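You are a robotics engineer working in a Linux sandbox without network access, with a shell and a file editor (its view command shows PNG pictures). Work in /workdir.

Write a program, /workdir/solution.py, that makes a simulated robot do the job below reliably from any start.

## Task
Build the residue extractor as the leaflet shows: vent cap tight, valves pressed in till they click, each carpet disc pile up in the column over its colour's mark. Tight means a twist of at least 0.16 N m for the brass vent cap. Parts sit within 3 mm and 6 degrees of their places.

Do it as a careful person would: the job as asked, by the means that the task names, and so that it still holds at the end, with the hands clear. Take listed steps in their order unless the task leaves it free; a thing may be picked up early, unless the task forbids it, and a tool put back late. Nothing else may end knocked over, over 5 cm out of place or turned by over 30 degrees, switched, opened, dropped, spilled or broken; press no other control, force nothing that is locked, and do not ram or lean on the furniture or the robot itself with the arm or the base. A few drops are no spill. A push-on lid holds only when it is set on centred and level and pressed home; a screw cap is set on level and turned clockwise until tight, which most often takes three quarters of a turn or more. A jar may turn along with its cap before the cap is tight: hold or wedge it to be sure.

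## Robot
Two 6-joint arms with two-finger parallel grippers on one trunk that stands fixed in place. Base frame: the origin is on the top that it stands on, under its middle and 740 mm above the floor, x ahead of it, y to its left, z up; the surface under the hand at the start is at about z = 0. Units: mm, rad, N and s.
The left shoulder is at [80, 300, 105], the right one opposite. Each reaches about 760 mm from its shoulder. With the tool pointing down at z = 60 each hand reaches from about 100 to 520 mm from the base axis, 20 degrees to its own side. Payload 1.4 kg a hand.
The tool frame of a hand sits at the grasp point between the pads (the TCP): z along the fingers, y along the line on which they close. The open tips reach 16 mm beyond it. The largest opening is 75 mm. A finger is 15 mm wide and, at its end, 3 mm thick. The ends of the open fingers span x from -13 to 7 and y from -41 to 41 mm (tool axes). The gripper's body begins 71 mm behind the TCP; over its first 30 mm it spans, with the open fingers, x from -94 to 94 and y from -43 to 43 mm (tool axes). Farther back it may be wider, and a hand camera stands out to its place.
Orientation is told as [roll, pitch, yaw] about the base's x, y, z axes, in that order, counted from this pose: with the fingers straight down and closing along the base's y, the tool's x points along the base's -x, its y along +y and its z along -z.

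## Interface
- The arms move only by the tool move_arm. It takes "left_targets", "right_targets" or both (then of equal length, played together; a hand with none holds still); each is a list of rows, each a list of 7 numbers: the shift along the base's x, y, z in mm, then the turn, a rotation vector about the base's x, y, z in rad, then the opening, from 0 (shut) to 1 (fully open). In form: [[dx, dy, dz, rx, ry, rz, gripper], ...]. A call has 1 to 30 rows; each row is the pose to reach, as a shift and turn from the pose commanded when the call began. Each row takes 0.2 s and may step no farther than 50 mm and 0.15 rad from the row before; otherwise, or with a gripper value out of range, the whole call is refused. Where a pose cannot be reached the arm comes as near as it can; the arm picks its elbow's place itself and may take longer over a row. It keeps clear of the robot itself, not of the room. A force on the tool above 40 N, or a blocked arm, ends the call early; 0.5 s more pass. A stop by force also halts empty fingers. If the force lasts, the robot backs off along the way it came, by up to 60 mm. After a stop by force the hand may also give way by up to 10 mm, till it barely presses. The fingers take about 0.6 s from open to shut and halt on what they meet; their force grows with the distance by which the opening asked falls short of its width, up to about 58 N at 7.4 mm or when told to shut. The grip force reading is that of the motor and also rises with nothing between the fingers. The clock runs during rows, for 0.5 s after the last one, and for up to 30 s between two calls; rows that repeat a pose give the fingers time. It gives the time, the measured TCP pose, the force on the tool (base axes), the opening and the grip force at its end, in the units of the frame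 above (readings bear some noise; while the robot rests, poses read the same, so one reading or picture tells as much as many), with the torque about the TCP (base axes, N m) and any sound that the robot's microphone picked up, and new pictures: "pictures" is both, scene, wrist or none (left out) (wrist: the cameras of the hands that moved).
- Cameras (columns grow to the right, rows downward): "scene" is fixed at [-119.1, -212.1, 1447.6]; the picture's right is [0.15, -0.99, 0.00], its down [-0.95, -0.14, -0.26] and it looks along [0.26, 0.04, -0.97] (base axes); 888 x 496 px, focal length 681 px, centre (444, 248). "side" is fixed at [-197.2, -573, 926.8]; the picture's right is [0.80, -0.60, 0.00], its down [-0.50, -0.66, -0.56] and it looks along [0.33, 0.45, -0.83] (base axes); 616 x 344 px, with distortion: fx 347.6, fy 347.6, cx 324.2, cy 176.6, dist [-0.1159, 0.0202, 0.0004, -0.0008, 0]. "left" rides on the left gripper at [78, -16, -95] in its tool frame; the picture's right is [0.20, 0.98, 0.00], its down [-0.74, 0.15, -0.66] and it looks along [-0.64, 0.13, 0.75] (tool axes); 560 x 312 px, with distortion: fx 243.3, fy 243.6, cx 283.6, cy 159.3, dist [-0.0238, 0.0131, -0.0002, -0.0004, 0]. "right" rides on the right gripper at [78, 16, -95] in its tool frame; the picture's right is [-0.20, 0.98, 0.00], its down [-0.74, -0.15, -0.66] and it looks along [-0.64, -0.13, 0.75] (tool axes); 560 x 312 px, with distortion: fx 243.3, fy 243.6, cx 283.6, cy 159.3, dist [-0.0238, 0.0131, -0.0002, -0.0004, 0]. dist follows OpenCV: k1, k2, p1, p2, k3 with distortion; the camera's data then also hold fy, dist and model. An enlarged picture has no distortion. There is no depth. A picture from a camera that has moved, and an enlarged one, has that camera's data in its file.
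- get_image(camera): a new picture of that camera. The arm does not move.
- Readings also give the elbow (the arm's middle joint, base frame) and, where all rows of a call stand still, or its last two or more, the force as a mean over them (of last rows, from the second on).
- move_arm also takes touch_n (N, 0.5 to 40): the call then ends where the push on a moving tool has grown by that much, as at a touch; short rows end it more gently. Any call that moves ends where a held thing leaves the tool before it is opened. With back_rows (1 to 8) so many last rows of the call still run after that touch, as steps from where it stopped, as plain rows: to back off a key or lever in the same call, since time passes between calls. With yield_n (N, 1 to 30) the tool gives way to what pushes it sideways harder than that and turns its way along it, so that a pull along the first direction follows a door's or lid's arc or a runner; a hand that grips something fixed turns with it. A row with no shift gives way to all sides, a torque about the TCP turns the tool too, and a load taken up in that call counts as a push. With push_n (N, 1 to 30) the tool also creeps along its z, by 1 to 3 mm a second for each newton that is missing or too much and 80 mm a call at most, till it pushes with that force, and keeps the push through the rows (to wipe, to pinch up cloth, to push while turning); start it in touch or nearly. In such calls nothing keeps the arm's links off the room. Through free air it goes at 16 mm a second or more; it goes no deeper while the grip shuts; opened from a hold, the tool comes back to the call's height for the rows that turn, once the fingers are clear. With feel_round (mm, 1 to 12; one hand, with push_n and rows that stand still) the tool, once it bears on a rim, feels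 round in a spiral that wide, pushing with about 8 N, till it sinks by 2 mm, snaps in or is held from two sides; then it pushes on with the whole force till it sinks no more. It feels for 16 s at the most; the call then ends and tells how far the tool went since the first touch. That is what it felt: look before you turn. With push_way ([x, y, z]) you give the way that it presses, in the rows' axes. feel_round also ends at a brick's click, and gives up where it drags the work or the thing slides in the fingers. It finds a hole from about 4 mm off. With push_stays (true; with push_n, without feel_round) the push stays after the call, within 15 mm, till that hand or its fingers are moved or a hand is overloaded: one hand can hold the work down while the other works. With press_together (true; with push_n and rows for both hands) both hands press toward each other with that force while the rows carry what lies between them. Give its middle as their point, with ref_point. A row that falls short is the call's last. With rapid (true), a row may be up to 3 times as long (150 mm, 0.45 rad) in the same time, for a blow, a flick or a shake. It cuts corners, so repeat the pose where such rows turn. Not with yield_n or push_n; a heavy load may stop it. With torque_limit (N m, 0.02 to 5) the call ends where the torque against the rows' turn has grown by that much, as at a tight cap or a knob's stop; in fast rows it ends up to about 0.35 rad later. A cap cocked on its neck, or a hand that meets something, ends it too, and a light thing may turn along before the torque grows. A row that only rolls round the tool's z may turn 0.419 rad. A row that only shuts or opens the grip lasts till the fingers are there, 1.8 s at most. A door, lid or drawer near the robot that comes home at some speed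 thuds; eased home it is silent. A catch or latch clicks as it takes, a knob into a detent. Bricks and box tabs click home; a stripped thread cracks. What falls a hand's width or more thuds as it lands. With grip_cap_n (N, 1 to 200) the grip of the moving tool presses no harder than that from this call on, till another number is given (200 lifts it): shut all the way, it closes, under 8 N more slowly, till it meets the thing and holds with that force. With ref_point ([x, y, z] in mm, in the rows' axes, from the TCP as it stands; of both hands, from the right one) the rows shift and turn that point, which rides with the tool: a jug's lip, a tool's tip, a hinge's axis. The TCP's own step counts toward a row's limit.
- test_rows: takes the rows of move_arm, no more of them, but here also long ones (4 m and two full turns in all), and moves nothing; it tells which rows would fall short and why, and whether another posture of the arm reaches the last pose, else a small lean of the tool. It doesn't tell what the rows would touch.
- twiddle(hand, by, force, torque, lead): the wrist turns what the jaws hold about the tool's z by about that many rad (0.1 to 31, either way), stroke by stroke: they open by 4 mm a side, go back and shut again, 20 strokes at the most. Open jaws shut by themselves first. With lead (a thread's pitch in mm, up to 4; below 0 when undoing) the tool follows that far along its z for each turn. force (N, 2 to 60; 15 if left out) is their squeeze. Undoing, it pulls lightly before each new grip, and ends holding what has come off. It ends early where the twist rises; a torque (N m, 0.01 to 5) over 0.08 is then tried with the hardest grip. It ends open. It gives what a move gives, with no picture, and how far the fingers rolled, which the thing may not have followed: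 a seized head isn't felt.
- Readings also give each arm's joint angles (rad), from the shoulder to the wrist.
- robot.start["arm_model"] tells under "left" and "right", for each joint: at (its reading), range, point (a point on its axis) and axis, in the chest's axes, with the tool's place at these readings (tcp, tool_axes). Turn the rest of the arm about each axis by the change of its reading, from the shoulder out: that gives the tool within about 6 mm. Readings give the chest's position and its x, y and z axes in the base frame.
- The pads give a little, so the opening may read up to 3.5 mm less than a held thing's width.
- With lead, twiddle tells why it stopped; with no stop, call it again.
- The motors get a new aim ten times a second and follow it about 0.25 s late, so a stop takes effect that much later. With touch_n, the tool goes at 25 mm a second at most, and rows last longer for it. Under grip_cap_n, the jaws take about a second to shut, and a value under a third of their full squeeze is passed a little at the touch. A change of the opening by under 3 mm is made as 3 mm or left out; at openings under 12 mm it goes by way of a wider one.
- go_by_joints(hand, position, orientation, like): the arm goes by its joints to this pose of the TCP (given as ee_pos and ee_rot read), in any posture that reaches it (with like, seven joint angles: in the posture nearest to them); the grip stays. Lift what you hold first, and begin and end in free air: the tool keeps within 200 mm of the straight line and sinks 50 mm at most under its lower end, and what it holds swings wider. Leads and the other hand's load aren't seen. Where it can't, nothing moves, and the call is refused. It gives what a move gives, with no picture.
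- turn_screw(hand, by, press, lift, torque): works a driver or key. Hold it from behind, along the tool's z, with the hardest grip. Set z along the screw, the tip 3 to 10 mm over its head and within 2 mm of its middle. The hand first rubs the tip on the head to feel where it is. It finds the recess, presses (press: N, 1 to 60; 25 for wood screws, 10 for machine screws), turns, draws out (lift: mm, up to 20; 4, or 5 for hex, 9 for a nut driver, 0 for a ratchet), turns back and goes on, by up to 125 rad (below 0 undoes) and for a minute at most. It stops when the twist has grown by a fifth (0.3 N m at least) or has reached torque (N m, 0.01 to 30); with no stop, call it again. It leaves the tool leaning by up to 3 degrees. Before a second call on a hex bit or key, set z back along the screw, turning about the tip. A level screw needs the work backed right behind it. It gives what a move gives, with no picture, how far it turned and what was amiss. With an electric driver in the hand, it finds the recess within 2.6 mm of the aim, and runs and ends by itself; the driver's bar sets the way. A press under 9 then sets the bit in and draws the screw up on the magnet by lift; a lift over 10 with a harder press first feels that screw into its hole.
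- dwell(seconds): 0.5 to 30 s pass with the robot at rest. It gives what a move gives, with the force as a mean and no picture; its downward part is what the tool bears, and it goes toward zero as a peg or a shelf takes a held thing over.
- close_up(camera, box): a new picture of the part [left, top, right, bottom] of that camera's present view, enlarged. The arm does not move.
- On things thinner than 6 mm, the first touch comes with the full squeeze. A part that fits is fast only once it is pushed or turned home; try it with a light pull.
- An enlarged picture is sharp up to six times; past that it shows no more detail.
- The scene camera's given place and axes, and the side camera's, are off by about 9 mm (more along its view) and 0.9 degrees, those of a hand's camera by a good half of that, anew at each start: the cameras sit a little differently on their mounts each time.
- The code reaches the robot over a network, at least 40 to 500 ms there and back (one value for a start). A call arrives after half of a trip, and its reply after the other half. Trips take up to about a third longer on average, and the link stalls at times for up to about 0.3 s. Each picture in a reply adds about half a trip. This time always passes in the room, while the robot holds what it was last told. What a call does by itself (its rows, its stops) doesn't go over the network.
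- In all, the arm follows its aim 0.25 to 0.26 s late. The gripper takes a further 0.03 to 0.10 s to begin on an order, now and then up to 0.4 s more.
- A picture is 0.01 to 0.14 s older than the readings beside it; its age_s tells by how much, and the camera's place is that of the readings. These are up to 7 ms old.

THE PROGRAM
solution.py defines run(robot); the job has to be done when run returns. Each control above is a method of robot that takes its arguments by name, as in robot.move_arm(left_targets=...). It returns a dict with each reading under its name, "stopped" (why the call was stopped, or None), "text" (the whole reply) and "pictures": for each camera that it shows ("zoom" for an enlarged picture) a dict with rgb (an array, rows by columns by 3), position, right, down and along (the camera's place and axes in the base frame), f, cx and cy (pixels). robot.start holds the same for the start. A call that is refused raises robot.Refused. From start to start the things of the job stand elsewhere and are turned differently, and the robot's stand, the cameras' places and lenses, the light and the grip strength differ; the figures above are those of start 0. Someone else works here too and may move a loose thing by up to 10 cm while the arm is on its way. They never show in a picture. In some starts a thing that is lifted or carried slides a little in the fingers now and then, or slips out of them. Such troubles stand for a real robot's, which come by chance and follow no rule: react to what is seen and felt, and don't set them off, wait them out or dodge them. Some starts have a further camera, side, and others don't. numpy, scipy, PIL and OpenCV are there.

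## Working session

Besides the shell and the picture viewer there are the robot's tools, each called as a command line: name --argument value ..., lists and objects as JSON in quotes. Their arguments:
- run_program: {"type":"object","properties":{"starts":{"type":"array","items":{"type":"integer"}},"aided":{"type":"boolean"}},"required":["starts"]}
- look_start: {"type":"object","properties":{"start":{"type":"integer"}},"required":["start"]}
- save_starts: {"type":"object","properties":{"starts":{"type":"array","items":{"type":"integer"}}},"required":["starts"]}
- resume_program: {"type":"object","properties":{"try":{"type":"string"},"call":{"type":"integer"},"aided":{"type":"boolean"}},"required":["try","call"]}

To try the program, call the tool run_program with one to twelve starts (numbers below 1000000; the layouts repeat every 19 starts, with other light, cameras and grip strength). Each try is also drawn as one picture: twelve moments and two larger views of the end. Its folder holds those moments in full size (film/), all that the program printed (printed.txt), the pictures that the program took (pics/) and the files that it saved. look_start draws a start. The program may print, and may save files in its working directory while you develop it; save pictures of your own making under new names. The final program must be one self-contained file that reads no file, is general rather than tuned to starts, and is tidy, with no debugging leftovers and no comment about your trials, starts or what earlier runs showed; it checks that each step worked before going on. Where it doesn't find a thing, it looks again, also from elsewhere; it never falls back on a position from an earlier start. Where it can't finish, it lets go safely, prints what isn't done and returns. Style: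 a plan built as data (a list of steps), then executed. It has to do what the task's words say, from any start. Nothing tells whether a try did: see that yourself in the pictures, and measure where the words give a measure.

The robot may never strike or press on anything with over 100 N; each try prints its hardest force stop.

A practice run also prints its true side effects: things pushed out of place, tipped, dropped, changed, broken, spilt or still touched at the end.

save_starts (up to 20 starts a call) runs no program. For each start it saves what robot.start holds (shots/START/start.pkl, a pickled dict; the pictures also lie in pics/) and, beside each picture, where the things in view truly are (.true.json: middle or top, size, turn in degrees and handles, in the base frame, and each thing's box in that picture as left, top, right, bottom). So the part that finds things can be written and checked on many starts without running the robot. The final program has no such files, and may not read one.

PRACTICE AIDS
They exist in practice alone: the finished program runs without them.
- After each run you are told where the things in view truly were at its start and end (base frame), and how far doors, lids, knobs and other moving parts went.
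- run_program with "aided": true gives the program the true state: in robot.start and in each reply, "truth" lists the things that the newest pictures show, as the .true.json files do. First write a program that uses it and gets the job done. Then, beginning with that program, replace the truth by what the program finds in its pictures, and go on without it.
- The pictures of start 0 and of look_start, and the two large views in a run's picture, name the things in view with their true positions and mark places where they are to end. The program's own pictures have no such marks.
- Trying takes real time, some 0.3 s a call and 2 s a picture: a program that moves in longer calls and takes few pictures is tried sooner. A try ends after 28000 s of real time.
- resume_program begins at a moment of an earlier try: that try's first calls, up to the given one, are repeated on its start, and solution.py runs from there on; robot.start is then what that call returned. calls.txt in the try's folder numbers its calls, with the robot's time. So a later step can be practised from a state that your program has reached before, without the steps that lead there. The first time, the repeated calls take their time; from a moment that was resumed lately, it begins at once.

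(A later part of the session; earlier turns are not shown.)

```bash
cd /workdir; cat src/p12_work.py src/p14_plan.py
```

```text
# ------------------------------------------------------------ handling the parts

SQUEEZES = {"rack": 45, "lid": 50, "disc": 10}
IN_FINGERS = [1.2, 0.4, 1.2, 0.015, 0.05, 0.015]
SLIDE = [2.0, 0.1, 2.0, 0.005, 0.06, 0.005]


class Porter:
    """Picks parts up and sets them down, and gets the hands out of trouble."""

    def __init__(self, scout):
        self.scout, self.cell = scout, scout.cell

    def look(self, names, things, points, margin=12.0):
        """Fits things in enlarged pictures of some points, and returns those that were seen."""
        views = [self.cell.zoom(name, points, margin) for name in names]
        return {thing for view in views for thing in things if self.cell.observe(view, thing)}

    def reach(self, hand, thing, grip, stance):
        """Brings the open fingers down around a part, and returns its pose as the grip takes it."""
        cell = self.cell
        cell.park(cell.other(hand))
        cell.travel(hand, solve_joints(hand.side, stance.above), stance.opening)
        if thing.parent:
            cell.take_bearings(cell.picture(hand.name))
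            self.look([hand.name], [thing.parent, thing], thing.points, 25)
        else:
            self.scout.recheck(hand, thing)
        part = turned_like(thing.kind, thing.pose, stance.part)
        change = twist_between(stance.part, part, thing.centre)
        stance = replace(stance, tool=part @ grip.pose)
        if thing not in cell.things or norm(change[:3]) > 20 or norm(change[3:]) > 0.3:
            raise Trouble(f"the {thing.kind} is no longer where it was")
        if crowding(Space(cell, hand, [thing]), stance, 0.0) == math.inf or self.lowest(stance) < -0.5:
            raise Trouble(f"there is no room for the fingers at the {thing.kind}")
        hand.glide(hand.line(stance.above, stance.tool))
        return self.centre_on(hand, thing, grip, part)

    @staticmethod
    def lowest(stance):
        balls = carry_balls(stance.tool, finger_balls(round(stance.opening)))
        return (balls[:, 2] - balls[:, 3]).min()

    def centre_on(self, hand, thing, grip, part):
        """Steers the fingers, which are around a part already, to their exact place on it."""
        def miss():
            place = hand.pose[:3, 3]
            return place, twist_between(hand.pose, turned_like(thing.kind, thing.pose, part) @ grip.pose, place)

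        points = thing.points if thing.small else carry(hand.pose, [(0, 45, 25), (0, -45, 25), (0, 0, -10)])
        if thing not in self.look([hand.name], [thing], points):
            self.look([hand.name], [thing], points, 40)
        if norm(miss()[1][:3]) > 8:
            raise Trouble(f"the fingers have missed the {thing.kind}")
        hand.steer(miss, np.diag([1.2, 1.2, 1.0, 25, 25, 25]))
        return turned_like(thing.kind, thing.pose, part)

    def pinch(self, hand, thing, grip, squeeze):
        hand.set_fingers(0, squeeze)
        if not -5 < hand.opening - grip.width < 3:
            raise Trouble(f"the fingers did not close on the {thing.kind} as they should")

    def pick(self, trip):
        hand, thing, grip = trip.hand, trip.thing, trip.grip
        part = self.reach(hand, thing, grip, trip.take)
        self.pinch(hand, thing, grip, SQUEEZES.get(thing.kind, 20))
        local = inverse(hand.pose) @ part
        hold, across = carry(local, UP * grip.height), local[:3, :3] @ grip.pose[:3, 1]
        centring = np.r_[0, -hold[1], 0, rotation_vector(swing(across, [0, 1, 0]))]
        thing.put(hand.pose @ nudged(local, centring, hold), IN_FINGERS, hand.wrist)
        hand.load, hand.load_width = thing, grip.width
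        hand.glide(hand.line(shifted(hand.pose, UP * trip.take.rise)), hold=1)

    def bring(self, hand, stance):
        """Carries the load to above a stance, and allows for its having slid on the way."""
        self.cell.travel(hand, solve_joints(hand.side, stance.above))
        if hand.opening < hand.load_width - 6:
            raise Trouble(f"the {hand.load.kind} has slipped out of the fingers")
        self.cell.filter.loosen(hand.load.slot, SLIDE)

    def move_load(self, hand, goal, **options):
        """Moves the load in a straight line to a pose."""
        tool = turned_like(hand.load.kind, goal, hand.load.pose) @ inverse(hand.load.local)
        hand.glide(hand.line(tool, step=6.0), **options)

    def let_go(self, hand, stance):
        hand.set_fingers(stance.opening)
        hand.load, hand.load_width = None, 0.0

    def withdraw(self, hand, rise):
        hand.glide(hand.line(shifted(hand.pose, UP * rise)), hold=2)

    def set_down(self, hand, stance):
        cell, thing = self.cell, hand.load
        self.bring(hand, stance)
        cell.take_bearings(cell.picture(hand.name))
        self.look([hand.name], [thing], thing.points)
        self.move_load(hand, shifted(stance.part, -UP), free=False)
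        self.let_go(hand, stance)
        thing.put(*settled(thing))
        self.withdraw(hand, stance.rise)
        self.scout.confirm(hand.name, thing, SURE_MERIT)

    def set_aside(self, hand):
        """Puts the load on a free place of the table, held as it is."""
        cell, thing = self.cell, hand.load
        cell.park(cell.other(hand))
        grip, space = Grip(inverse(thing.local), hand.load_width, 0.0), Space(cell, hand)
        load = carry_balls(thing.local, thing.shape.balls)
        berths = [Berth(space, [grip], poses, prices, gaps=(6.0, 3.0)) for _, poses, prices in shelves(cell, thing.kind)]
        stances = [berth.stance(0) for berth in sorted(berths, key=lambda berth: berth.costs[0])[:20]]
        for stance in sorted(stances, key=lambda stance: stance.cost)[:6]:
            if stance.cost < math.inf and space.route(hand.joints, solve_joints(hand.side, stance.above), grip.width, load):
                return self.set_down(hand, stance)
        raise Trouble(f"there is no place to put the {thing.kind} down")

    def back_off(self, hand):
        """Raises a hand till it and its load are clear of everything."""
        space, rise = Space(self.cell, hand), 0.0
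        load = hand.load and carry_balls(hand.load.local, hand.load.shape.balls)
        while (rise < 100 and joint_room(solve_joints(hand.side, shifted(hand.pose, UP * (rise + 10)))) > 0.03
               and space.clearance(solve_joints(hand.side, shifted(hand.pose, UP * rise)), hand.opening, load) < 12):
            rise += 10
        if rise:
            hand.glide(hand.line(shifted(hand.pose, UP * rise)), free=False)

    def write_off(self, hand):
        """Notes that the load is gone, most likely to somewhere under the hand."""
        thing, hand.load, hand.load_width = hand.load, None, 0.0
        thing.put(*settled(thing))
        self.scout.forget(thing)
        self.scout.doubt(thing.centre, 80)

    def recover(self):
        """Leaves both hands empty and clear of everything."""
        for hand in self.cell.hands:
            if hand.load:
                hand.set_fingers(0)
            if hand.load and hand.opening < max(hand.load_width - 6, 2):
                self.write_off(hand)
            if not hand.load and hand.grip == 0:
                hand.set_fingers(hand.opening + 12)
            self.back_off(hand)
        for hand in self.cell.hands:
            if hand.load:
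                self.set_aside(hand)


def settled(thing):
    """The pose in which a part would come to rest on the table under it, and its sigmas."""
    pose, place = thing.pose, thing.centre * [1, 1, 0]
    tilt = min(RESTING_TILTS.get(thing.kind, (0,)),
               key=lambda tilt: abs(tilt - math.degrees(angle_between(pose[:3, 2], UP))))
    x, y, _ = pose[:3, 2 if tilt % 180 else 0]
    return shifted(resting(thing.kind, tilt, math.atan2(y, x)), place), [3, 3, 0.25, 0.015, 0.015, 0.08]
# ------------------------------------------------------------------- the job

MOST_TROUBLES, MOST_TRIES = 40, 12


@dataclass(frozen=True)
class Step:
    """A skill of the fitter, to be used on a seat till it is filled or, for fastening, fast."""
    title: str
    skill: object
    seat: Seat

    def is_done(self, fitter):
        return self.seat in (fitter.filled if self.skill is Fitter.install else fitter.fastened)


def make_plan(marks):
    """The leaflet's steps in their order, for the colours that are marked at the stations."""
    cap = Seat("cap", None, STUB, 9, (5, 13))
    rack = Seat("rack", None, (0, 0, TANK_RIM), TANK_RIM - DECK + 1, (70, 74.5))
    vials = [Seat("vial", rack, (x, 0, RACK_RIM), 15, (19, 24)) for x in STATIONS]
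    lid = Seat("lid", None, (0, 0, TANK_RIM), LID_LIP + 1, (5, 10))
    valves = [Seat("valve", lid, (x, 0, PORT_TOP), 3, (1, 14), push=6) for x in STATIONS]
    columns = [Seat("column", valve, (0, 0, VALVE_TOP), 13, (10.5, 15.5)) for valve in valves]
    discs = [Seat("disc", column, (0, 0, CUP_RIM), 3.5, (9, 14), pile=mark) for column, mark in zip(columns, marks)]
    plan = [Step("set the vent cap on", Fitter.install, cap), Step("screw the vent cap tight", Fitter.screw_tight, cap),
            Step("put the rack into the tank", Fitter.install, rack)]
    plan += [Step(f"put vial {n} into the rack", Fitter.install, vial) for n, vial in enumerate(vials, 1)]
    plan += [Step("put the lid on", Fitter.install, lid)]
    for n, valve in enumerate(valves, 1):
        plan += [Step(f"set valve {n} on its port", Fitter.install, valve),
                 Step(f"press valve {n} home", Fitter.press_home, valve)]
    plan += [Step(f"put column {n} into its valve", Fitter.install, column) for n, column in enumerate(columns, 1)]
    return plan + [Step(f"put the {disc.pile} disc into its column", Fitter.install, disc) for disc in discs]


class Job:
    """Works through the plan, and after any trouble tidies up, looks again and goes on."""

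    def __init__(self, robot):
        self.cell = Cell(robot)
        self.scout = Scout(self.cell)
        self.fitter = Fitter(self.scout)
        self.plan, self.tries, self.troubles, self.tidy = [], {}, 0, True

    def open_steps(self):
        return [step for step in self.plan if not step.is_done(self.fitter)]

    def advance(self):
        """Does the next thing that is due, and tells whether there is any sense in going on."""
        if not self.tidy:
            self.fitter.porter.recover()
            self.tidy = True
        if not self.plan:
            self.scout.survey()
            self.plan = make_plan(self.scout.read_marks())
        if self.scout.unsettled:
            self.scout.complete()
        step = next(iter(self.open_steps()), None)
        self.tries[step] = self.tries.get(step, 0) + 1
        if step is None or self.tries[step] > MOST_TRIES:
            return False
        step.skill(self.fitter, step.seat)
        return True

    def work(self):
        while self.troubles < MOST_TROUBLES:
            try:
                if not self.advance():
                    break
            except Trouble as trouble:
                print("Trouble:", trouble)
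                self.troubles, self.tidy = self.troubles + 1, False

    def finish(self):
        """Empties the hands, parks the arms and says what is left undone."""
        for action in (self.fitter.porter.recover, *(partial(self.cell.park, hand) for hand in self.cell.hands)):
            try:
                action()
            except Trouble as trouble:
                print("Trouble:", trouble)
        left = [step.title for step in self.open_steps()] if self.plan else ["the whole job"]
        print("Not done: " + "; ".join(left) if left else "The extractor is built.")


def run(robot):
    job = Job(robot)
    try:
        job.work()
    finally:
        job.finish()
```

```bash
cd /workdir; cat src/p13_fit.py src/p3_parts.py
```

```text
# ---------------------------------------------------------------- assembling

HOVER, NEAR = 14.0, 3.0
TWIST_WANTED = 0.2


@dataclass(frozen=True)
class Seat:
    """Where a part goes: in at a point of the part in another seat, or of the base.

    The fingers let go at one depth under that point, and the part sits within a range of depths.
    """
    kind: str
    on: "Seat"
    entry: tuple
    let_go: float
    depths: tuple
    push: float = 0.0
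    pile: str = None

    def rests_on(self, other):
        return self == other or bool(self.on) and self.on.rests_on(other)


class Fitter:
    """Puts the parts into their seats and fastens them."""

    def __init__(self, scout):
        self.scout, self.cell, self.porter = scout, scout.cell, Porter(scout)
        self.filled, self.fastened = {}, set()

    def supports(self, seat):
        """The things under a seat, from the base upward."""
        return self.supports(seat.on) + [self.filled[seat.on]] if seat.on else self.cell.all_of("base")

    def entry(self, seat, depth=0.0):
        return self.supports(seat)[-1].pose @ frame(np.subtract(seat.entry, UP * depth))

    def placing(self, seat, thing):
        """How far a part is off the axis of its seat, how much it leans, and how deep it is in."""
        local = inverse(turned_like(seat.kind, self.entry(seat), thing.pose)) @ thing.pose
        return norm(local[:2, 3]), norm(rotation_vector(local[:3, :3])), -local[2, 3]

    def sits(self, seat, thing, depths):
        aside, lean, depth = self.placing(seat, thing)
        return aside < 2.5 and lean < (0.1 if thing.small else 0.035) and depths[0] < depth < depths[1]

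    def vacate(self, seat):
        for other in [other for other in self.filled if other.rests_on(seat)]:
            thing = self.filled.pop(other)
            self.fastened.discard(other)
            if other != seat and thing in self.cell.things:
                self.scout.forget(thing)

    def candidates(self, seat):
        """The parts that could go into a seat; one that sits badly in it comes first."""
        things = self.cell.all_of(seat.kind)
        if seat.pile:
            names = name_piles([thing.pile for thing in things])
            things = [thing for thing, name in zip(things, names) if name == seat.pile]
        things = [thing for thing in things if thing not in self.filled.values()]
        return [thing for thing in things if thing.parent] or things

    def install(self, seat):
        """Makes one trip toward getting a part into a seat."""
        if not self.candidates(seat):
            self.scout.complete()
        things = self.candidates(seat)
        if not things:
            raise Trouble(f"no {seat.kind} was found")
        poses = equivalents(seat.kind, self.entry(seat, seat.let_go))
        base = self.supports(seat)[0]
        in_tank = max(0.0, carry(base.pose, UP * TANK_RIM)[2] - self.entry(seat)[2, 3])
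        rise = seat.let_go + HOVER + in_tank
        trip = Relay(self.cell, things, lambda space, grips: Berth(space, grips, poses, 0, rise, (5.0, 2.5))).first_trip()
        trip = trip or self.clearing_trip(things)
        self.porter.pick(trip)
        if trip.final:
            self.insert(trip.hand, seat, trip.put)
        else:
            self.porter.set_down(trip.hand, trip.put)

    def clearing_trip(self, things):
        """A trip that takes a neighbour away from parts that cannot be got at."""
        def gap(other):
            return min(other.solids.clearance(carry_balls(thing.pose, thing.shape.balls), 90)
                       for thing in things if thing is not other)

        others = [other for other in self.cell.all_of(*HOLDS) if not other.parent and [other] != things]
        for other in sorted(others, key=gap)[:4]:
            trip = gap(other) < 90 and Relay(self.cell, [other], away=[thing.centre for thing in things]).first_trip()
            if trip:
                return trip
        for thing in things:
            self.scout.doubt(thing.centre, 40)
        raise Trouble(f"no way was found to bring a {things[0].kind} to its place")

    def watchers(self, hand, seat, stance):
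        """Brings the free hand's camera to look at a seat from the side; names the cameras to use."""
        cell, helper, entry = self.cell, self.cell.other(hand), self.entry(seat)
        own = unit(hand.camera.pose[:3, 3] - entry[:3, 3])
        rim = hand.load.shape.balls[hand.load.shape.balls[:, 2] < 10, :3]
        targets = carry(entry, rim[::1 + len(rim) // 16] + UP * NEAR)
        postures = [hand.joints, solve_joints(hand.side, stance.tool)]
        if cell.face(helper, targets, lambda joints, ways: 4 * (ways @ own) ** 2, postures):
            return [hand.name, helper.name]
        return [hand.name, *cell.fixed]

    def look_at(self, names, seat, thing, margin=12.0):
        points = np.vstack([thing.points, carry(self.entry(seat), [(16, 16, 0), (-16, -16, 0), (0, 0, -14)])])
        return self.porter.look(names, [*self.supports(seat)[-2:], thing], points, margin)

    def insert(self, hand, seat, stance):
        """Carries the load to its seat, steers it in under two cameras' eyes, and lets go."""
        cell, porter, thing, support = self.cell, self.porter, hand.load, self.supports(seat)[-1]
        porter.bring(hand, stance)
        names = self.watchers(hand, seat, stance)
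        cell.filter.loosen(support.slot, np.multiply(support.sigmas, 0.3 if support.parent else 0))
        for name in names:
            cell.take_bearings(cell.picture(name))
        self.check_load(hand, names, seat, stance)
        if self.placing(seat, thing)[2] < -2 * HOVER:
            porter.move_load(hand, self.entry(seat, -HOVER))
        for _ in range(4):
            self.line_up(hand, names, seat)
            if self.enter(hand, names, seat):
                break
            porter.move_load(hand, shifted(thing.pose, UP * 6), free=False)
            cell.filter.loosen(thing.slot, SLIDE)
        else:
            raise Trouble(f"the {seat.kind} would not go in")
        if seat.push:
            self.bear_down(hand, thing, [seat.push / 2, seat.push])
        elif seat.let_go > 5:
            porter.move_load(hand, self.entry(seat, seat.let_go), free=False)
        porter.let_go(hand, stance)
        depth = seat.let_go if seat.push else np.mean(seat.depths)
        spread = 0.04 if thing.small else 0.015
        thing.put(turned_like(seat.kind, self.entry(seat, depth), thing.pose), [1, 1, 3, spread, spread, 0.01], support)
        porter.withdraw(hand, max(stance.rise, 25))
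        if not self.verify(names, seat, thing, seat.depths):
            raise Trouble(f"the {seat.kind} does not sit right")
        self.filled[seat] = thing

    def check_load(self, hand, names, seat, stance):
        """Checks that the right part is in the hand, held so that it can go in, and its seat is there."""
        thing, support = hand.load, self.supports(seat)[-1]
        seen = self.look_at(names, seat, thing, 25)
        if support not in seen:
            raise Trouble(f"the {support.kind} was not seen under the {seat.kind}")
        if thing not in seen:
            raise Trouble(f"the {seat.kind} has shifted in the fingers")
        if seat.pile:
            self.scout.note_pile(self.cell.zoom(hand.name, thing.points, 40), thing)
            if thing not in self.candidates(seat):
                raise Trouble(f"the disc in the hand is not the {seat.pile} one")
        goal = turned_like(seat.kind, self.entry(seat, seat.let_go), thing.pose)
        if crowding(Space(self.cell, hand), replace(stance, tool=goal @ inverse(thing.local)), -0.5) == math.inf:
            raise Trouble(f"the {seat.kind} has slid too far in the fingers")

    def shoulder_swing(self, hand):
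        """The twist of the load's foot for each mm that the shoulder alone raises it."""
        twist = joint_twists(hand.side, hand.joints, hand.load.pose[:3, 3])[:, 1]
        return twist / twist[2], 1 / twist[2]

    def line_up(self, hand, names, seat):
        """Steers the load to just over its seat, from where the shoulder alone can lower it in."""
        thing, swing_up = hand.load, self.shoulder_swing(hand)[0]

        def miss():
            entry, foot = turned_like(seat.kind, self.entry(seat), thing.pose), thing.pose[:3, 3]
            return foot, twist_between(thing.pose, nudged(entry, swing_up * NEAR, entry[:3, 3]), foot)

        tolerances = (0.35, 0.35, 1.3, 0.03, 0.03, 0.1) if thing.small else (0.35, 0.35, 1.3, 0.01, 0.01, 0.004)
        scales = (np.eye(6) - np.outer(swing_up - np.eye(6)[2], np.eye(6)[2])) / np.c_[tolerances].T
        for _ in range(6):
            hand.steer(miss, scales)
            self.look_at(names, seat, thing)
            if np.abs(scales @ miss()[1]).max() < 1.4:
                break

    def enter(self, hand, names, seat):
        """Lowers the load into the mouth of its seat, and looks whether it went in."""
        thing = hand.load
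        drop = min(seat.let_go + 1, 5.0) - self.placing(seat, thing)[2]
        goal = hand.joints - np.eye(6)[1] * drop * self.shoulder_swing(hand)[1]
        hand.glide(spaced(hand.joints, goal, 0.008), free=False)
        self.cell.filter.loosen(thing.slot, np.multiply(SLIDE, 0.5))
        hand.wrist.loosen()
        self.look_at(names, seat, thing)
        aside, lean, depth = self.placing(seat, thing)
        return depth > (0.6 if seat.push else 2.0) and aside < 2 and lean < (0.12 if thing.small else 0.04)

    def bear_down(self, hand, thing, forces):
        """Pushes a gripped part down with growing force, till it clicks or the last force is reached."""
        cell, joints = self.cell, hand.joints
        rest, foot = hand.rest_aim, carry(inverse(hand.pose), thing.pose[:3, 3])
        per_newton, last, cell.sounds = hand.bias(joints, -UP, foot), 0.0, ""
        for force in forces:
            hand.send([rest + per_newton * level for level in ((last + force) / 2, force, force)])
            last = force
            if "snap" in cell.sounds or "click" in cell.sounds:
                break
        hand.send([rest + per_newton * last * share for share in (1.1, 1.1, 0.7, 0.3)])
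        hand.send([hand.rest_aim])

    def verify(self, names, seat, thing, depths):
        """Looks, if need be from other sides, whether a part sits in its seat."""
        cell, seen = self.cell, False
        for attempt in range(3):
            if attempt:
                hand = self.scout.visit(thing.centre, thing.sights[-3:])
                names = [hand.name] if hand else cell.fixed
                cell.filter.loosen(thing.slot, [0.5, 0.5, 2, 0.02, 0.02, 0.005])
            if thing in self.look_at(names, seat, thing, 20):
                seen = True
                if self.sits(seat, thing, depths):
                    return True
        if not seen:
            self.scout.forget(thing)
        return False

    def check_fastened(self, hand, seat, depths):
        """Counts a part as fastened if it is as deep as that takes it; else checks that it still sits."""
        thing = self.filled[seat]
        if self.verify([hand.name], seat, thing, depths):
            self.fastened.add(seat)
            return
        if thing not in self.cell.things or not self.sits(seat, thing, seat.depths):
            self.vacate(seat)
        raise Trouble(f"the {seat.kind} is not home")

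    def press_home(self, seat):
        """Grips a valve from above and pushes it down till it clicks."""
        cell, thing, choices = self.cell, self.filled[seat], []
        grips = [grip for grip in grips_of(seat.kind) if grip.lean < 1]
        for hand in cell.hands:
            space = Space(cell, hand, [thing], postures=[cell.parking(cell.other(hand))])
            berth = Berth(space, grips, equivalents(seat.kind, thing.pose), 0, 30.0, (7.0, 4.0))
            costs = berth.costs + [grip.cost + 4 * grip.lean ** 2 for grip in grips]
            choices += [(costs[index] - berth.rough[index].min() + berth.stance(index).cost, hand, grips[index],
                         berth.stance(index)) for index in np.argsort(costs)[:6] if costs[index] < math.inf]
        cost, hand, grip, stance = min(choices, key=lambda choice: choice[0], default=(math.inf, *[None] * 3))
        if cost == math.inf:
            raise Trouble("no hand can get over the valve")
        self.porter.reach(hand, thing, grip, stance)
        self.porter.pinch(hand, thing, grip, 60)
        self.bear_down(hand, thing, (6, 12, 18, 22, 25, 28, 31))
        hand.set_fingers(stance.opening)
        home = turned_like(seat.kind, self.entry(seat, VALVE_SPIGOT), thing.pose)
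        thing.put(home, [0.5, 0.5, 3, 0.02, 0.02, 0.01], thing.parent)
        self.porter.withdraw(hand, stance.rise)
        self.check_fastened(hand, seat, (VALVE_SPIGOT - 1.8, VALVE_SPIGOT + 3))

    def best_stroke(self, cap):
        """The hand, grip and turns of the cap (clockwise) for the longest stroke with little lean."""
        cell, best = self.cell, (-math.inf, None, None, None)
        angles = np.arange(0, -4 * np.pi, -np.pi / 24)
        spins = np.array([turn(2, angle) for angle in angles])
        for grip, hand in itertools.product(sorted(grips_of("cap"), key=lambda grip: grip.lean), cell.hands):
            penalty = 2 * grip.lean + grip.cost
            if grip.lean > 1 or 3.3 - penalty < best[0]:
                continue
            space = Space(cell, hand, [cap], postures=[cell.parking(cell.other(hand))])
            tools = frame(cap.pose[:3, 3]) @ spins @ grip.pose
            joints, above = (solve_joints(hand.side, shifted(tools, UP * height)) for height in (0, 25))
            good = (joint_room(joints) > 0.2) & (joint_room(above) > 0.05)
            good[good] = [space.clearance(each, grip.width + 14) > 3 for each in joints[good]]
            for first in np.flatnonzero(good[:48]):
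                count = min(26, int(np.argmin(np.r_[good[first:], False])))
                score = count * np.pi / 24 - penalty - posture_cost(joints[first:first + count]).mean()
                if count > 4 and score > best[0]:
                    best = (score, hand, grip, spins[first:first + count])
        if not best[1]:
            raise Trouble("no hand can turn the cap")
        return best[1:]

    def screw_tight(self, seat):
        """Turns the cap stroke by stroke, till the twist has grown enough and the pads slip on it."""
        cell, porter, cap = self.cell, self.porter, self.filled[seat]
        hand, grip, spins = self.best_stroke(cap)
        start = frame(cap.pose[:3, 3]) @ spins[0]
        stance = Stance(0.0, start @ grip.pose, start, 25.0, grip.width + 14)
        porter.reach(hand, cap, grip, stance)
        squeeze, twists, turned = 22.0, [], 0.0
        while len(twists) < 2 or twists[-1] - min(twists) < TWIST_WANTED:
            if turned > 45:
                raise Trouble("the cap does not get tight")
            porter.pinch(hand, cap, grip, squeeze + max(0.0, turned - 22))
            twists.append(self.stroke(hand, cap, grip, spins))
            turned += len(spins) * np.pi / 24
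            hand.set_fingers(stance.opening)
            cell.filter.loosen(cap.slot, [0.1, 0.1, 1.0, 0.01, 0.01, 0])
            hand.glide(solve_joints(hand.side, frame(cap.pose[:3, 3]) @ spins[::-1] @ grip.pose))
            self.look_at([hand.name], seat, cap, 25)
            porter.centre_on(hand, cap, grip, start)
        porter.withdraw(hand, stance.rise)
        self.check_fastened(hand, seat, (9.5, 13))

    def stroke(self, hand, cap, grip, spins):
        """One clockwise stroke under a light push. Returns the twist (N m) toward its end."""
        path, twists = solve_joints(hand.side, frame(cap.pose[:3, 3]) @ spins @ grip.pose), []
        for piece in np.split(path[1:], [len(path) // 2]):
            hand.glide(piece, hold=2, free=False, force=-3 * UP, relax=False)
            rates = np.linalg.solve(joint_twists(hand.side, hand.joints, cap.centre), np.r_[0, 0, 0, -UP])
            lag = hand.aim - hand.wrist.joints - np.where(rates > 0, hand.leads[1], hand.leads[0])
            twists.append(float(lag * hand.STIFFNESS @ rates) / 1000)
        hand.send([hand.rest_aim])
        return max(twists)
# ------------------------------------------------------------------- parts
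# A part's frame lies in the middle of its underside, z up as it is installed.

STATIONS = (-60, -20, 20, 60)
SLAB, DECK = 6.6, 14.5
TANK_RIM = 86.7
STUB = (140.0, 0.0, 91.4)
RACK_FLOOR, RACK_RIM = 3.2, 24.8
LID_LIP, PORT_TOP = 8.0, 41.0
VALVE_SPIGOT, VALVE_TOP = 11.0, 34.0
CUP_FLOOR, CUP_RIM = 56.0, 66.5

TINTS = {"blue": (0.58, 0.66, 1), "yellow": (1, 0.81, 0.38), "red": (1, 0.48, 0.46), "green": (0.75, 1, 0.71),
         "teal": (0.4, 0.98, 1), "tan": (1, 0.86, 0.65), "orange": (1, 0.46, 0.2), "grey": (1, 1, 1)}
PILES = ("blue", "yellow", "red", "green")
NEUTRAL = ("white", "grey", "dark")


def base_shape():
    shape = Shape().block((-104.6, 165), (-67.3, 43.3), (0, DECK))
    shape.block((96.2, 158), (-19.4, 19.4), (DECK, 49.2)).box((105, 150), (-38, -19), (DECK, 56))
    shape.frame_of_box((-96, 96), (-37, 37), (DECK, TANK_RIM))
    shape.rectangle((-90, 90), (-31, 31), TANK_RIM)
    for sign in (-1, 1):
        shape.box((-96, 96), (31 * sign, 37 * sign), (DECK, TANK_RIM), opaque=False)
        shape.box((90 * sign, 96 * sign), (-37, 37), (DECK, TANK_RIM), opaque=False)
    for x in STATIONS:
        shape.rectangle((x - 13.1, x + 13.1), (-62.1, -43.9), DECK)
        shape.flat_patch(tuple(TINTS) + NEUTRAL, (x - 9, x + 9), (-59, -48), DECK)
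    shape.flat_patch(("dark", "grey"), (85, 160), (-64, -46), DECK)
    return shape.turned((6.6, 49.2), (6.6, 80), (3.8, 80), (3.8, STUB[2]), at=STUB[:2])


def rack_shape():
    shape = Shape().block((-88.9, 88.9), (-29.8, 29.8), (0, RACK_FLOOR))
    shape.block((-2.8, 2.8), (-13.4, 13.4), (RACK_FLOOR, 61.7))
    for x in STATIONS:
        shape.turned((14.7, RACK_FLOOR), (14.7, RACK_RIM), at=(x, 0))
        shape.rings((14.7, RACK_FLOOR), (14.7, RACK_RIM), (11.4, RACK_RIM), at=(x, 0))
    return shape.flat_patch(("orange", "red"), (-82, 82), (-24, 24), RACK_FLOOR)


def lid_shape():
    shape = Shape().block((-95.9, 95.9), (-36.9, 36.9), (LID_LIP, 13.5))
    shape.block((-83.4, 83.4), (-13.8, 13.8), (13.5, 27.7)).box((-89, 89), (-30, 30), (0, LID_LIP))
    shape.rectangle((-89, 89), (-30, 30), 0)
    for x in STATIONS:
        shape.turned((7.7, 27.7), (7.7, PORT_TOP), at=(x, 0))
        shape.rings((7.7, 27.7), (7.7, PORT_TOP - 0.3), (5.3, PORT_TOP), at=(x, 0))
    return shape.flat_patch(("white",), (-90, 90), (-31, 31), 13.5)


def valve_shape():
    shape = Shape().turned((3.9, 1.5), (3.9, VALVE_SPIGOT), (9.4, VALVE_SPIGOT), (9.5, VALVE_TOP))
    shape.round_patch(("teal",), (9.5, 15), (9.5, 22), (9.5, 29))
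    shape.round_patch(("teal",), (7, VALVE_TOP), facing=1).round_patch(("teal",), (7, VALVE_SPIGOT), facing=-1)
    return shape.rings((2.6, 0), (9.4, VALVE_SPIGOT), (9.6, 19), (9.5, VALVE_TOP), (4.5, VALVE_TOP))


def column_shape():
    shape = Shape().turned((3.4, 1), (3.4, 13), (9.5, 19), (9.5, 47.4), (14.4, 54.6), (14.4, CUP_RIM))
    shape.round_patch(("tan",), (9.5, 26), (9.5, 33)).round_patch(NEUTRAL, (14.4, 59), (14.4, 63))
    shape.round_patch(("white", "grey"), (12.8, CUP_RIM), facing=1)
    return shape.rings((2.5, 0), (9.5, 21.3), (9.5, 37.2), (14.4, 57), (14.4, CUP_RIM - 0.4),
                       (11.1, CUP_RIM))


def vial_shape():
    shape = Shape().turned((11, 0), (11, 36.4), opaque=False).turned((11, 36.4), (11, 47.5))
    shape.turned((11, 47.5), (11, 56), opaque=False)
    shape.round_patch(NEUTRAL, (11, 12), (11, 24), (11, 42)).round_patch(NEUTRAL, (4, 56), (8, 56), facing=1)
    return shape.rings((11, 0), (11, 36.4), (11, 47.5), (11, 56))


def disc_shape():
    shape = Shape(0.65).turned((10.45, 0), (10.45, 2.5), (9.6, 2.5), (9.6, 12.5))
    shape.round_patch(PILES, (3, 12.5), (6.5, 12.5), facing=1)
    shape.round_patch(PILES + ("tan", "dark"), (9.6, 6), (9.6, 9.5))
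    shape.round_patch(("tan",), (3, 0), (7, 0), facing=-1)
    return shape.rings((10.45, 0), (10.45, 2.5), (9.4, 12.6))


def cap_shape():
    shape = Shape().turned((13.7, 0), (13.6, 16.6))
    brass = ("yellow", "tan", "orange")
    shape.round_patch(brass, (6, 16.6), (11, 16.6), facing=1).round_patch(brass, (13.7, 4), (13.7, 10))
    shape.round_patch(brass, (9, 0), (12, 0), facing=-1)
    return shape.rings((13.7, 0), (13.7, 12.9), (13.5, 16.6), (10.5, 0), (5, 0))


def plate_shape():
    shape = Shape().block((-102.6, 102.6), (-50.2, 50.2), (0, SLAB))
    for at in itertools.product((-81, -27, 27, 81), (-28.2, 28.2)):
        shape.turned((8.8, SLAB), (8.8, 19.6), at=at).rings((8.8, 19.6), (4.4, 19.6), at=at)
    return shape.flat_patch(("dark",), (-95, 95), (-12, 12), SLAB)


def strip_shape():
    shape = Shape().block((-102.6, 102.6), (-22.4, 22.4), (0, SLAB))
    for x in (-81, -27, 27, 81):
        shape.turned((7.9, SLAB), (7.9, 15.2), at=(x, 0)).rings((7.9, 15.2), at=(x, 0))
    return shape.flat_patch(("dark", "grey"), (-96, 96), (-17, 17), SLAB)


def leaflet_shape():
    """A board that leans back from its lower edge, with all that may be behind it."""
    board, shape = turn(1, -np.pi / 3), Shape()
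    for corners in ([(300, 214), (0, 214), (0, -214), (300, -214)], [(96, 203), (96, -203)], [(7, 0), (272, 0)],
                    [(184, 203), (184, -203)], [(11, -17), (11, -184), (80, -184), (80, -17), (11, -17)]):
        shape.line(*carry(board, [(v, u, 0) for v, u in corners]))
    shape.flat_patch(("white", "grey", "tan"), (15, 85), (150, 195), 0, board)
    shape.flat_patch(("dark",), (14, 34), (-178, -150), 0, board)
    return shape.bulk([(x, y, z) for x, z in ((1, 0), (153, 264), (165, 264), (165, 0)) for y in (-215, 215)])


def foot_shape():
    shape = Shape().box((-35, 35), (-100, 100), (0, 2)).line((35, -92, 1), (35, 92, 1))
    for sign in (-1, 1):
        shape.line((-28, 100 * sign, 1), (27, 100 * sign, 1))
    for at in itertools.product((-20, 20), (-90, -50, 50, 90)):
        shape.rings((2.8, 2), at=at)
    return shape


SHAPES = {"base": base_shape(), "rack": rack_shape(), "lid": lid_shape(), "valve": valve_shape(),
          "column": column_shape(), "vial": vial_shape(), "disc": disc_shape(), "cap": cap_shape(),
          "plate": plate_shape(), "strip": strip_shape(), "leaflet": leaflet_shape(),
          "foot": foot_shape()}
```

```bash
cd /workdir; cat src/p10_scout.py src/p1_geometry.py
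```

```text
# ----------------------------------------------------------- finding the things

STOCK = {"base": 1, "leaflet": 1, "rack": 1, "lid": 1, "plate": 1, "strip": 1,
         "cap": 1, "valve": 4, "column": 4, "disc": 4, "vial": 4}
SURE_MERIT = 0.48


def around(point):
    """Points over a place, which a camera has to see to look at it."""
    return point + np.array([(0, 0, 25), (14, 0, 10), (-14, 0, 10), (0, 14, 10), (0, -14, 10)])


@dataclass
class Sighting:
    """A resting pose with its sigmas, and the fit that began there (seen: in the camera's frame)."""
    merit: float
    kind: str
    start: np.ndarray
    sigmas: list
    camera: Node
    seen: np.ndarray
    fit: Fit

    @property
    def pose(self):
        return self.camera.pose @ self.seen


class Scout:
    """Searches the table, first with the fixed cameras and then with those of the hands."""

    def __init__(self, cell):
        self.cell, self.leads, self.lost, self.looks = cell, [], [], np.zeros(len(SPOTS))
        self.unsettled = True

    def missing(self, small=None):
        return [kind for kind, count in STOCK.items()
                if len(self.cell.all_of(kind)) < count and small in (None, kind in RESTING_TILTS)]

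    def is_taken(self, shape, pose):
        """Whether a shape at this pose would stand inside something else."""
        balls = carry_balls(pose, shape.balls)
        balls[:, :3] = (balls[:, :3] + carry(pose, shape.middle)) / 2
        return Solids.join([STAND] + [thing.solids for thing in self.cell.things]).clearance(balls) < -1.5

    def footing(self, kind, pose, eye):
        """A resting pose, raised onto any flat thing that lies under it, and its sigmas."""
        shape = SHAPES[kind]
        if kind not in RESTING_TILTS:
            return pose, [5, 5, 0.15, 0.002, 0.002, 0.05]
        centre = carry(pose, shape.middle)
        flats = Solids.join([thing.solids for thing in self.cell.all_of("plate", "strip", "foot")])
        probe = np.array([[*centre[:2], 1.0, 0]])
        if flats.clearance(probe + [0, 0, 3, 0]) < 0:
            pose = shifted(pose, (eye - centre) * SLAB / (eye - centre)[2])
        if flats.clearance(probe) < (14 if abs(pose[2, 2]) > 0.9 else shape.radius):
            return pose, [4, 4, 3.5, 0.22, 0.22, 0.15]
        return pose, [4, 4, 0.25, 0.015, 0.015, 0.1]

    def sightings(self, view, kinds, spots):
        """What shows of these kinds of things near the spots."""
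        blockers, found = self.cell.blockers(view, slack=10.0), []
        pixels, depths = view.project(spots + UP * 15)
        spots = spots[view.inside(pixels, -10) & (depths > 50) & (depths < view.focal / 0.3)]
        clear = spots[~blockers.hide(spots + UP * 24, view.eye)]
        for kind in kinds if len(clear) else ():
            shape, tried = SHAPES[kind], []
            near = busy_spots(view, clear, kind) if kind in RESTING_TILTS else spots
            for pose in likely_poses(view, kind, near) if len(near) else ():
                pose, sigmas = self.footing(kind, pose, view.eye)
                if (len(tried) >= 12 or any(np.abs(carry(pose - past, np.eye(3) * 20)).max() < 4 for past in tried)
                        or self.is_taken(shape, pose) or not has_its_colours(view, shape, pose, blockers)):
                    continue
                tried.append(pose)
                prior = np.diag(np.square(np.add(sigmas, [0, 0, 0.04 * shape.radius, 0.01, 0.01, 0])))
                fit = fit_shape(view, shape, pose, prior, blockers, 1 if kind in RESTING_TILTS else 3)
                whole = Trace(view, shape, fit.pose, NOTHING, cropped=False)
                merit = fit.merit * min(1.0, 0.3 + fit.count / max(len(whole), 40))
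                if merit > 0.33 and has_its_colours(view, shape, fit.pose, blockers):
                    seen = inverse(view.camera.pose) @ fit.pose
                    found.append(Sighting(merit, kind, pose, sigmas, view.camera, seen, fit))
        return found

    def adopt(self, sightings, least=SURE_MERIT):
        """Takes the best sightings for what is missing, and keeps the weaker ones as leads."""
        cell, adopted = self.cell, []
        for sighting in sorted(sightings, key=lambda s: (s.kind in ("strip", "vial"), -s.merit)):
            kind, shape = sighting.kind, SHAPES[sighting.kind]
            if self.is_taken(shape, sighting.pose) or self.is_taken(shape, sighting.start):
                continue
            if sighting.merit < least or kind not in self.missing():
                self.leads.append((sighting.merit, kind, carry(sighting.pose, shape.middle)))
                continue
            sigmas = [30, 30, *sighting.sigmas[2:]]
            thing = next((thing for thing in self.lost if thing.kind == kind), None)
            if thing:
                self.lost.remove(thing)
                thing.put(sighting.start, sigmas)
            else:
                thing = Thing(cell.filter, kind, sighting.start, sigmas)
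            fit = replace(sighting.fit, twist=twist_between(thing.pose, sighting.pose, thing.centre))
            cell.filter.absorb(thing, sighting.camera, shape, fit)
            thing.sights = [sighting.camera.pose[:3, 3] - thing.centre]
            cell.things.append(thing)
            adopted.append(thing)
        return adopted

    def forget(self, thing):
        """Gives up where a thing was thought to be; the search for it begins there."""
        self.cell.things.remove(thing)
        self.lost.append(thing)
        thing.misses, thing.pile, self.unsettled = 0, None, True
        self.looks[norm(SPOTS[:, :2] - thing.centre[:2], axis=1) < 130] = 0

    def doubt(self, point, reach):
        """Marks the loose things around a mishap for another look."""
        self.unsettled = True
        for thing in self.cell.all_of(*HOLDS):
            if not thing.parent and norm(thing.points[:, :2] - point[:2], axis=1).min() < reach:
                thing.sights = thing.sights[-1:]

    def overview(self, view):
        """Looks for the large things in a view, and for how far the bare table goes."""
        cell = self.cell
        cell.take_bearings(view)
        self.adopt(self.sightings(view, self.missing(small=False), SPOTS), 0.42)
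        if np.trace(cell.filter.relation(cell.things[0], view.camera, view.eye)[1][3:, 3:]) < 0.025 ** 2:
            cell.room.widen(bare_table(view, cell.blockers(view, slack=15.0)))

    def sweep(self, name, wanted=True):
        """Searches the wanted spots that a camera has in sight, tile by tile."""
        cell, view = self.cell, self.cell.picture(name)
        self.overview(view)
        kinds, found = self.missing(small=True), []
        pixels, depths = view.project(SPOTS + UP * 20)
        todo = np.flatnonzero(wanted & view.inside(pixels, 8) & (depths > 60) & (depths < view.focal / 0.3))
        todo = todo[~cell.blockers(view, slack=20.0).hide(SPOTS[todo] + UP * 24, view.eye)]
        while kinds and len(todo):
            first = todo[np.argmin(pixels[todo] @ [0.3, 1])]
            scale = view.focal / depths[first]
            tile = view.size / np.clip(1.5 / scale, 1, 5)
            margin = min(36 * scale, tile[1] / 4)
            band = todo[np.abs(pixels[todo, 1] - pixels[first, 1] - tile[1] / 2 + margin) <= tile[1] / 2 - margin + 1]
            corner = np.array([max(pixels[band, 0].min(), pixels[first, 0] - tile[0] + 2 * margin), pixels[first, 1]])
            corner = np.clip(corner - margin, 0, view.size - tile)
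            inner = (np.clip(np.abs(pixels[todo] - corner - tile / 2) - tile / 2 + margin - 1, 0, None) == 0)
            inner |= np.abs(pixels[todo] - view.size / 2) > view.size / 2 - margin
            done = (inner & (np.abs(pixels[todo] - corner - tile / 2) < tile / 2)).all(1) | (todo == first)
            found += self.sightings(cell.picture(name, np.r_[corner, corner + tile]), kinds, SPOTS[todo[done]])
            self.looks[todo[done]] += 1
            todo = todo[~done]
        self.adopt(found)

    def confirm(self, name, thing, least=0.42):
        """Checks a thing in an enlarged picture; if it isn't there, searches the place afresh."""
        cell = self.cell
        view = cell.zoom(name, thing.points, 14)
        seen = cell.observe(view, thing, least if thing.kind in HOLDS else 0.0)
        if seen and (not thing.small or has_its_colours(view, thing.shape, thing.pose, cell.blockers(view, [thing]))):
            self.note_pile(view, thing)
            return
        thing.misses += 1
        if thing.kind in HOLDS or thing.misses > 1:
            self.forget(thing)
            if thing.small:
                self.examine(name, thing.centre)
            else:
                self.overview(cell.picture(name))

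    def examine(self, name, point, reach=35.0):
        """Takes a close look at one place for any small part that is missing."""
        view = self.cell.zoom(name, np.array([point * [1, 1, 0], point * [1, 1, 0] + UP * 50]), reach)
        spots = SPOTS[norm(SPOTS[:, :2] - point[:2], axis=1) < reach]
        for thing in self.adopt(self.sightings(view, self.missing(small=True), spots), 0.42):
            self.note_pile(view, thing)
        self.leads = [lead for lead in self.leads if norm(lead[2][:2] - point[:2]) > 25]

    def note_pile(self, view, thing):
        if thing.kind == "disc":
            top, flank, _ = patch_colours(view, thing.shape, thing.pose, self.cell.blockers(view, [thing]))
            thing.pile = next((pile for pile in (top, thing.pile, flank) if pile is not None), None)

    def inspect(self, hand):
        """Checks whatever is still in doubt and lies in good sight of a hand's camera."""
        cell, view = self.cell, self.cell.picture(hand.name)
        cell.find_fingers(hand, view)
        if not cell.take_bearings(view):
            return
        for thing in sorted(cell.things, key=lambda thing: norm(thing.centre - view.eye)):
            sight = view.eye - thing.centre
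            news = all(angle_between(sight, past) > 0.3 or norm(past) > 560 for past in thing.sights)
            if (news and not thing.confirmed and thing.kind != "foot" and norm(sight) < min(520, 1.8 * sight[2])
                    and cell.share_in_sight(view, thing) > 0.85):
                self.confirm(hand.name, thing)

    def recheck(self, hand, thing):
        """Looks whether a part that a hand hovers over, and its neighbours, are still in place."""
        cell, view, place = self.cell, self.cell.picture(hand.name), thing.centre
        seen = cell.take_bearings(view)
        self.confirm(hand.name, thing, SURE_MERIT)
        for other in cell.all_of(*HOLDS):
            if (other not in (thing, *seen) and not other.parent and norm(other.centre - place) < 170
                    and cell.share_in_sight(view, other) > 0.9 and not cell.observe(view, other)):
                self.confirm(hand.name, other)
        if thing not in cell.things:
            self.sweep(hand.name, norm(SPOTS - place, axis=1) < 130)

    def read_marks(self):
        """The names of the colours that are marked on the base, station by station."""
        cell, sights = self.cell, []
        for _ in range(4):
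            base = cell.all_of("base")[0]
            marks = carry(base.pose, [(x, -53, DECK) for x in STATIONS])
            hand = self.visit(marks.mean(0), sights)
            view = cell.zoom(hand.name if hand else "scene", marks, 30)
            cell.observe(view, base)
            colours = patch_colours(view, base.shape, base.pose, cell.blockers(view, [base]))[:4]
            names = name_piles(colours)
            if sum(colour is not None and tint_of(colour) == name for colour, name in zip(colours, names)) >= 3:
                return names
            sights.append(view.eye - marks.mean(0))
        raise Trouble("the colour marks could not be read")

    def visit(self, point, sights=()):
        """Brings the nearer hand that can see a point from a new side to it, and returns that hand."""
        def preference(joints, ways):
            return from_above(joints, ways) + sum(3.0 * (ways @ unit(sight) > 0.92) for sight in sights)

        for hand in sorted(self.cell.hands, key=lambda hand: norm(arm_root(hand.side) - point)):
            self.cell.park(self.cell.other(hand))
            if self.cell.face(hand, around(point), preference):
                self.inspect(hand)
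                return hand
        return None

    def survey(self):
        """Finds all the things, and calibrates the arms and cameras by looking at them."""
        cell = self.cell
        for name in cell.fixed:
            self.overview(cell.lenses[name])
        for swivels in ((0.9, 1.3), (-0.3, -0.25)):
            if self.missing():
                for hand, swivel in zip(cell.hands, swivels):
                    cell.park(hand, swivel)
                self.sweep("scene", self.looks == 0)
        for hand, swivel in itertools.product(cell.hands, (0, -0.7, 0.3)):
            if {"base", "leaflet"} & set(self.missing()):
                cell.park(cell.other(hand))
                cell.travel(hand, np.array([hand.side * swivel, -0.55, 1.75, 1.45, 0, 0]), ceiling=PARTS_HEIGHT)
                self.overview(cell.picture(hand.name))
        if "base" in self.missing():
            raise Trouble("the extractor's base was not found")
        middle = cell.all_of("base")[0].centre
        for hand in cell.hands:
            cell.park(cell.other(hand))
            for roll in (0.0, -0.9, 0.9):
                if cell.face(hand, around(middle),
                             lambda joints, ways: from_above(joints, ways) + np.abs(joints[:, 5] - roll)):
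                    self.inspect(hand)
            cell.find_fingers(hand, cell.zoom(hand.name, carry(hand.pose, [[0, 45, 15], [0, -45, 15], [0, 0, -20]])))
        self.complete()

    def complete(self, visits=20):
        """Goes on looking till every part is found and confirmed."""
        cell, visited = self.cell, []
        for _ in range(visits):
            wanted = set(self.missing()) & {"base", *HOLDS}
            places = [(thing.centre, thing.sights) for thing in cell.all_of(*HOLDS) if not thing.confirmed]
            places += [(point, ()) for _, kind, point in sorted(self.leads, key=lambda lead: -lead[0])
                       if kind in wanted][:1]
            places = [place for place in places if sum(norm(place[0] - past) < 30 for past in visited) < 2]
            if not places and not wanted:
                break
            point, sights = places[0] if places else (self.least_searched(), ())
            visited.append(point)
            hand = self.visit(point, sights)
            for _, kind, lead in self.leads if hand else ():
                if kind in self.missing(small=True) and norm(lead - point) < 60:
                    self.examine(hand.name, lead)
                    break
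            if hand and set(self.missing()) & {"base", *HOLDS}:
                self.sweep(hand.name, norm(SPOTS - point, axis=1) < 260)
            self.leads = [lead for lead in self.leads if norm(lead[2] - point) > 30]
            self.looks[norm(SPOTS - point, axis=1) < 100] += 1
        self.unsettled = False

    def least_searched(self):
        """The place among the known things around which the least has been searched."""
        known = np.array([thing.centre for thing in self.cell.all_of("base", *HOLDS) + self.lost])
        apart = norm(SPOTS[:, None, :2] - known[:, :2], axis=2).min(1)
        free = Solids.join([STAND] + [thing.solids for thing in self.cell.all_of("base", "leaflet")])
        worth = 0.15 ** self.looks * np.exp(-(apart / 170) ** 2) * (free.heights(SPOTS + UP * 5).max(0).min(0) > 5)
        near = norm(SPOTS[::3, None] - SPOTS, axis=2) < 70
        return SPOTS[::3][np.argmax(worth[::3] * (near @ worth))] + UP * 15
"""Builds the residue extractor with two soft-jointed arms.

Every part has a wire-and-solid model. Fitting those models to the edges in
the pictures feeds one Kalman filter, which holds the poses of the parts, of
the cameras and the errors of the joint readings. The job is a list of steps;
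for each of them a grasp and a path are searched in that picture of the table,
and the hand camera steers the last millimetres and checks the outcome.
Lengths are in mm, angles in rad, poses are 4 x 4 matrices in the base frame.
"""
import itertools
import math
from dataclasses import dataclass, replace
from functools import cached_property, lru_cache, partial
from types import SimpleNamespace

import cv2
import numpy as np
from scipy.linalg import eigh
from scipy.spatial import ConvexHull
from scipy.spatial.transform import Rotation

norm = np.linalg.norm
UP = np.array([0.0, 0.0, 1.0])


# ---------------------------------------------------------------- geometry

def frame(place=(0, 0, 0), axes=None):
    pose = np.eye(4)
    pose[:3, 3] = place
    if axes is not None:
        pose[:3, :3] = axes
    return pose


def turn(axis, angle):
    """The pose that turns about x, y or z (axis 0, 1 or 2)."""
    pose, i, j = np.eye(4), (axis + 1) % 3, (axis + 2) % 3
    pose[i, i] = pose[j, j] = math.cos(angle)
    pose[j, i] = math.sin(angle)
    pose[i, j] = -pose[j, i]
    return pose


def inverse(pose):
    return frame(-pose[:3, :3].T @ pose[:3, 3], pose[:3, :3].T)


def carry(pose, points):
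    return np.asarray(points, float) @ pose[:3, :3].T + pose[:3, 3]


def shifted(pose, offset):
    return frame(offset) @ pose


def unit(vector):
    return np.asarray(vector, float) / (norm(vector) + 1e-12)


def rotation(vector):
    return cv2.Rodrigues(np.array(vector, float))[0]


def rotation_vector(axes):
    return Rotation.from_matrix(axes).as_rotvec()


def swing(start, end):
    """The smallest rotation that takes one direction to another."""
    axis = np.cross(start, end)
    angle = math.atan2(norm(axis), np.dot(start, end))
    if norm(axis) < 1e-9:
        axis = np.cross(start, [0.6, 0.8, 0.01])
    return rotation(unit(axis) * angle)


def angle_between(a, b):
    return math.atan2(norm(np.cross(a, b)), np.dot(a, b))


def nudged(pose, twist, pivot):
    """The pose turned by twist[3:] about the pivot and shifted by twist[:3]."""
    axes = rotation(twist[3:])
    return frame(pivot + twist[:3] - axes @ pivot, axes) @ pose


def twist_between(start, end, pivot):
    """The twist about the pivot that nudges one pose into the other."""
    move = end @ inverse(start)
    return np.r_[carry(move, pivot) - pivot, rotation_vector(move[:3, :3])]


def cross_matrix(v):
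    return np.array([[0, -v[2], v[1]], [v[2], 0, -v[0]], [-v[1], v[0], 0]])


def spaced(start, end, step):
    """Evenly spaced points after start, up to and including end."""
    start, end = np.asarray(start, float), np.asarray(end, float)
    count = max(1, math.ceil(np.max(np.abs(end - start) / step)))
    return start + (end - start) * np.arange(1, count + 1)[:, None] / count


# -------------------------------------------------------------- kinematics

SIDES = {"left": 1, "right": -1}
FINGERS_DOWN = np.diag([-1.0, 1.0, -1.0])
JOINT_AXES = (2, 1, 1, 1, 0, 2)
LINKS = ((20, 0, 0), (0, 0, 264), (-60, 0, 245), (0, 0, 74), (0, 0, 0), (44, 0, 166.3))
JOINT_LOW = np.array([-2.583, -1.535, 0.035, -1.535, -1.535, -2.059])
JOINT_HIGH = np.array([2.583, 2.059, 3.054, 1.535, 1.535, 2.059])


def arm_root(side):
    return np.array([60.0, 300.0 * side, 105.0])


def joint_frames(side, joints):
    """The frame after each of the six joints, then that of the tool."""
    pose, frames = frame(arm_root(side)), []
    for axis, angle, link in zip(JOINT_AXES, joints, LINKS):
        pose = pose @ turn(axis, angle)
        frames.append(pose)
        pose = pose @ frame(link)
    return frames + [pose]


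def tool_pose(side, joints):
    return joint_frames(side, joints)[-1]


def joint_twists(side, joints, point):
    """How a point on the tool shifts and turns with each joint (6 x 6)."""
    frames = np.array(joint_frames(side, joints)[:6])
    axes = frames[range(6), :3, JOINT_AXES]
    return np.c_[np.cross(axes, point - frames[:, :3, 3]), axes].T


def solve_joints(side, poses):
    """Joint angles for one tool pose or an array of them; NaN out of reach."""
    axes = poses[..., :3, :3]
    wrist = poses[..., :3, 3] - axes @ LINKS[5] - arm_root(side)
    swivel = np.arctan2(wrist[..., 1], wrist[..., 0])
    cos, sin = np.cos(swivel)[..., None], np.sin(swivel)[..., None]
    ahead = cos * axes[..., 0, :] + sin * axes[..., 1, :]
    across = cos * axes[..., 1, :] - sin * axes[..., 0, :]
    pitch = (np.arctan2(ahead[..., 2], axes[..., 2, 2]) + 0.5) % (2 * np.pi) - 0.5
    out = np.hypot(wrist[..., 0], wrist[..., 1]) - LINKS[0][0] - LINKS[3][2] * np.sin(pitch)
    high = wrist[..., 2] - LINKS[3][2] * np.cos(pitch)
    upper, fore = LINKS[1][2], norm(LINKS[2])
    with np.errstate(invalid="ignore"):
        bend = np.arccos((out ** 2 + high ** 2 - upper ** 2 - fore ** 2) / (2 * upper * fore))
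    shoulder = np.arctan2(out, high) - np.arctan2(fore * np.sin(bend), upper + fore * np.cos(bend))
    elbow = bend - math.atan2(LINKS[2][0], LINKS[2][2])
    return np.stack([swivel, shoulder, elbow, pitch - shoulder - elbow,
                     -np.arcsin(np.clip(across[..., 2], -1, 1)),
                     np.arctan2(across[..., 0], across[..., 1])], axis=-1)


def joint_room(joints):
    """How far the joints are from their nearest stop; negative beyond it."""
    room = np.minimum(joints - JOINT_LOW, JOINT_HIGH - joints).min(axis=-1)
    return np.nan_to_num(room, nan=-1.0)
```

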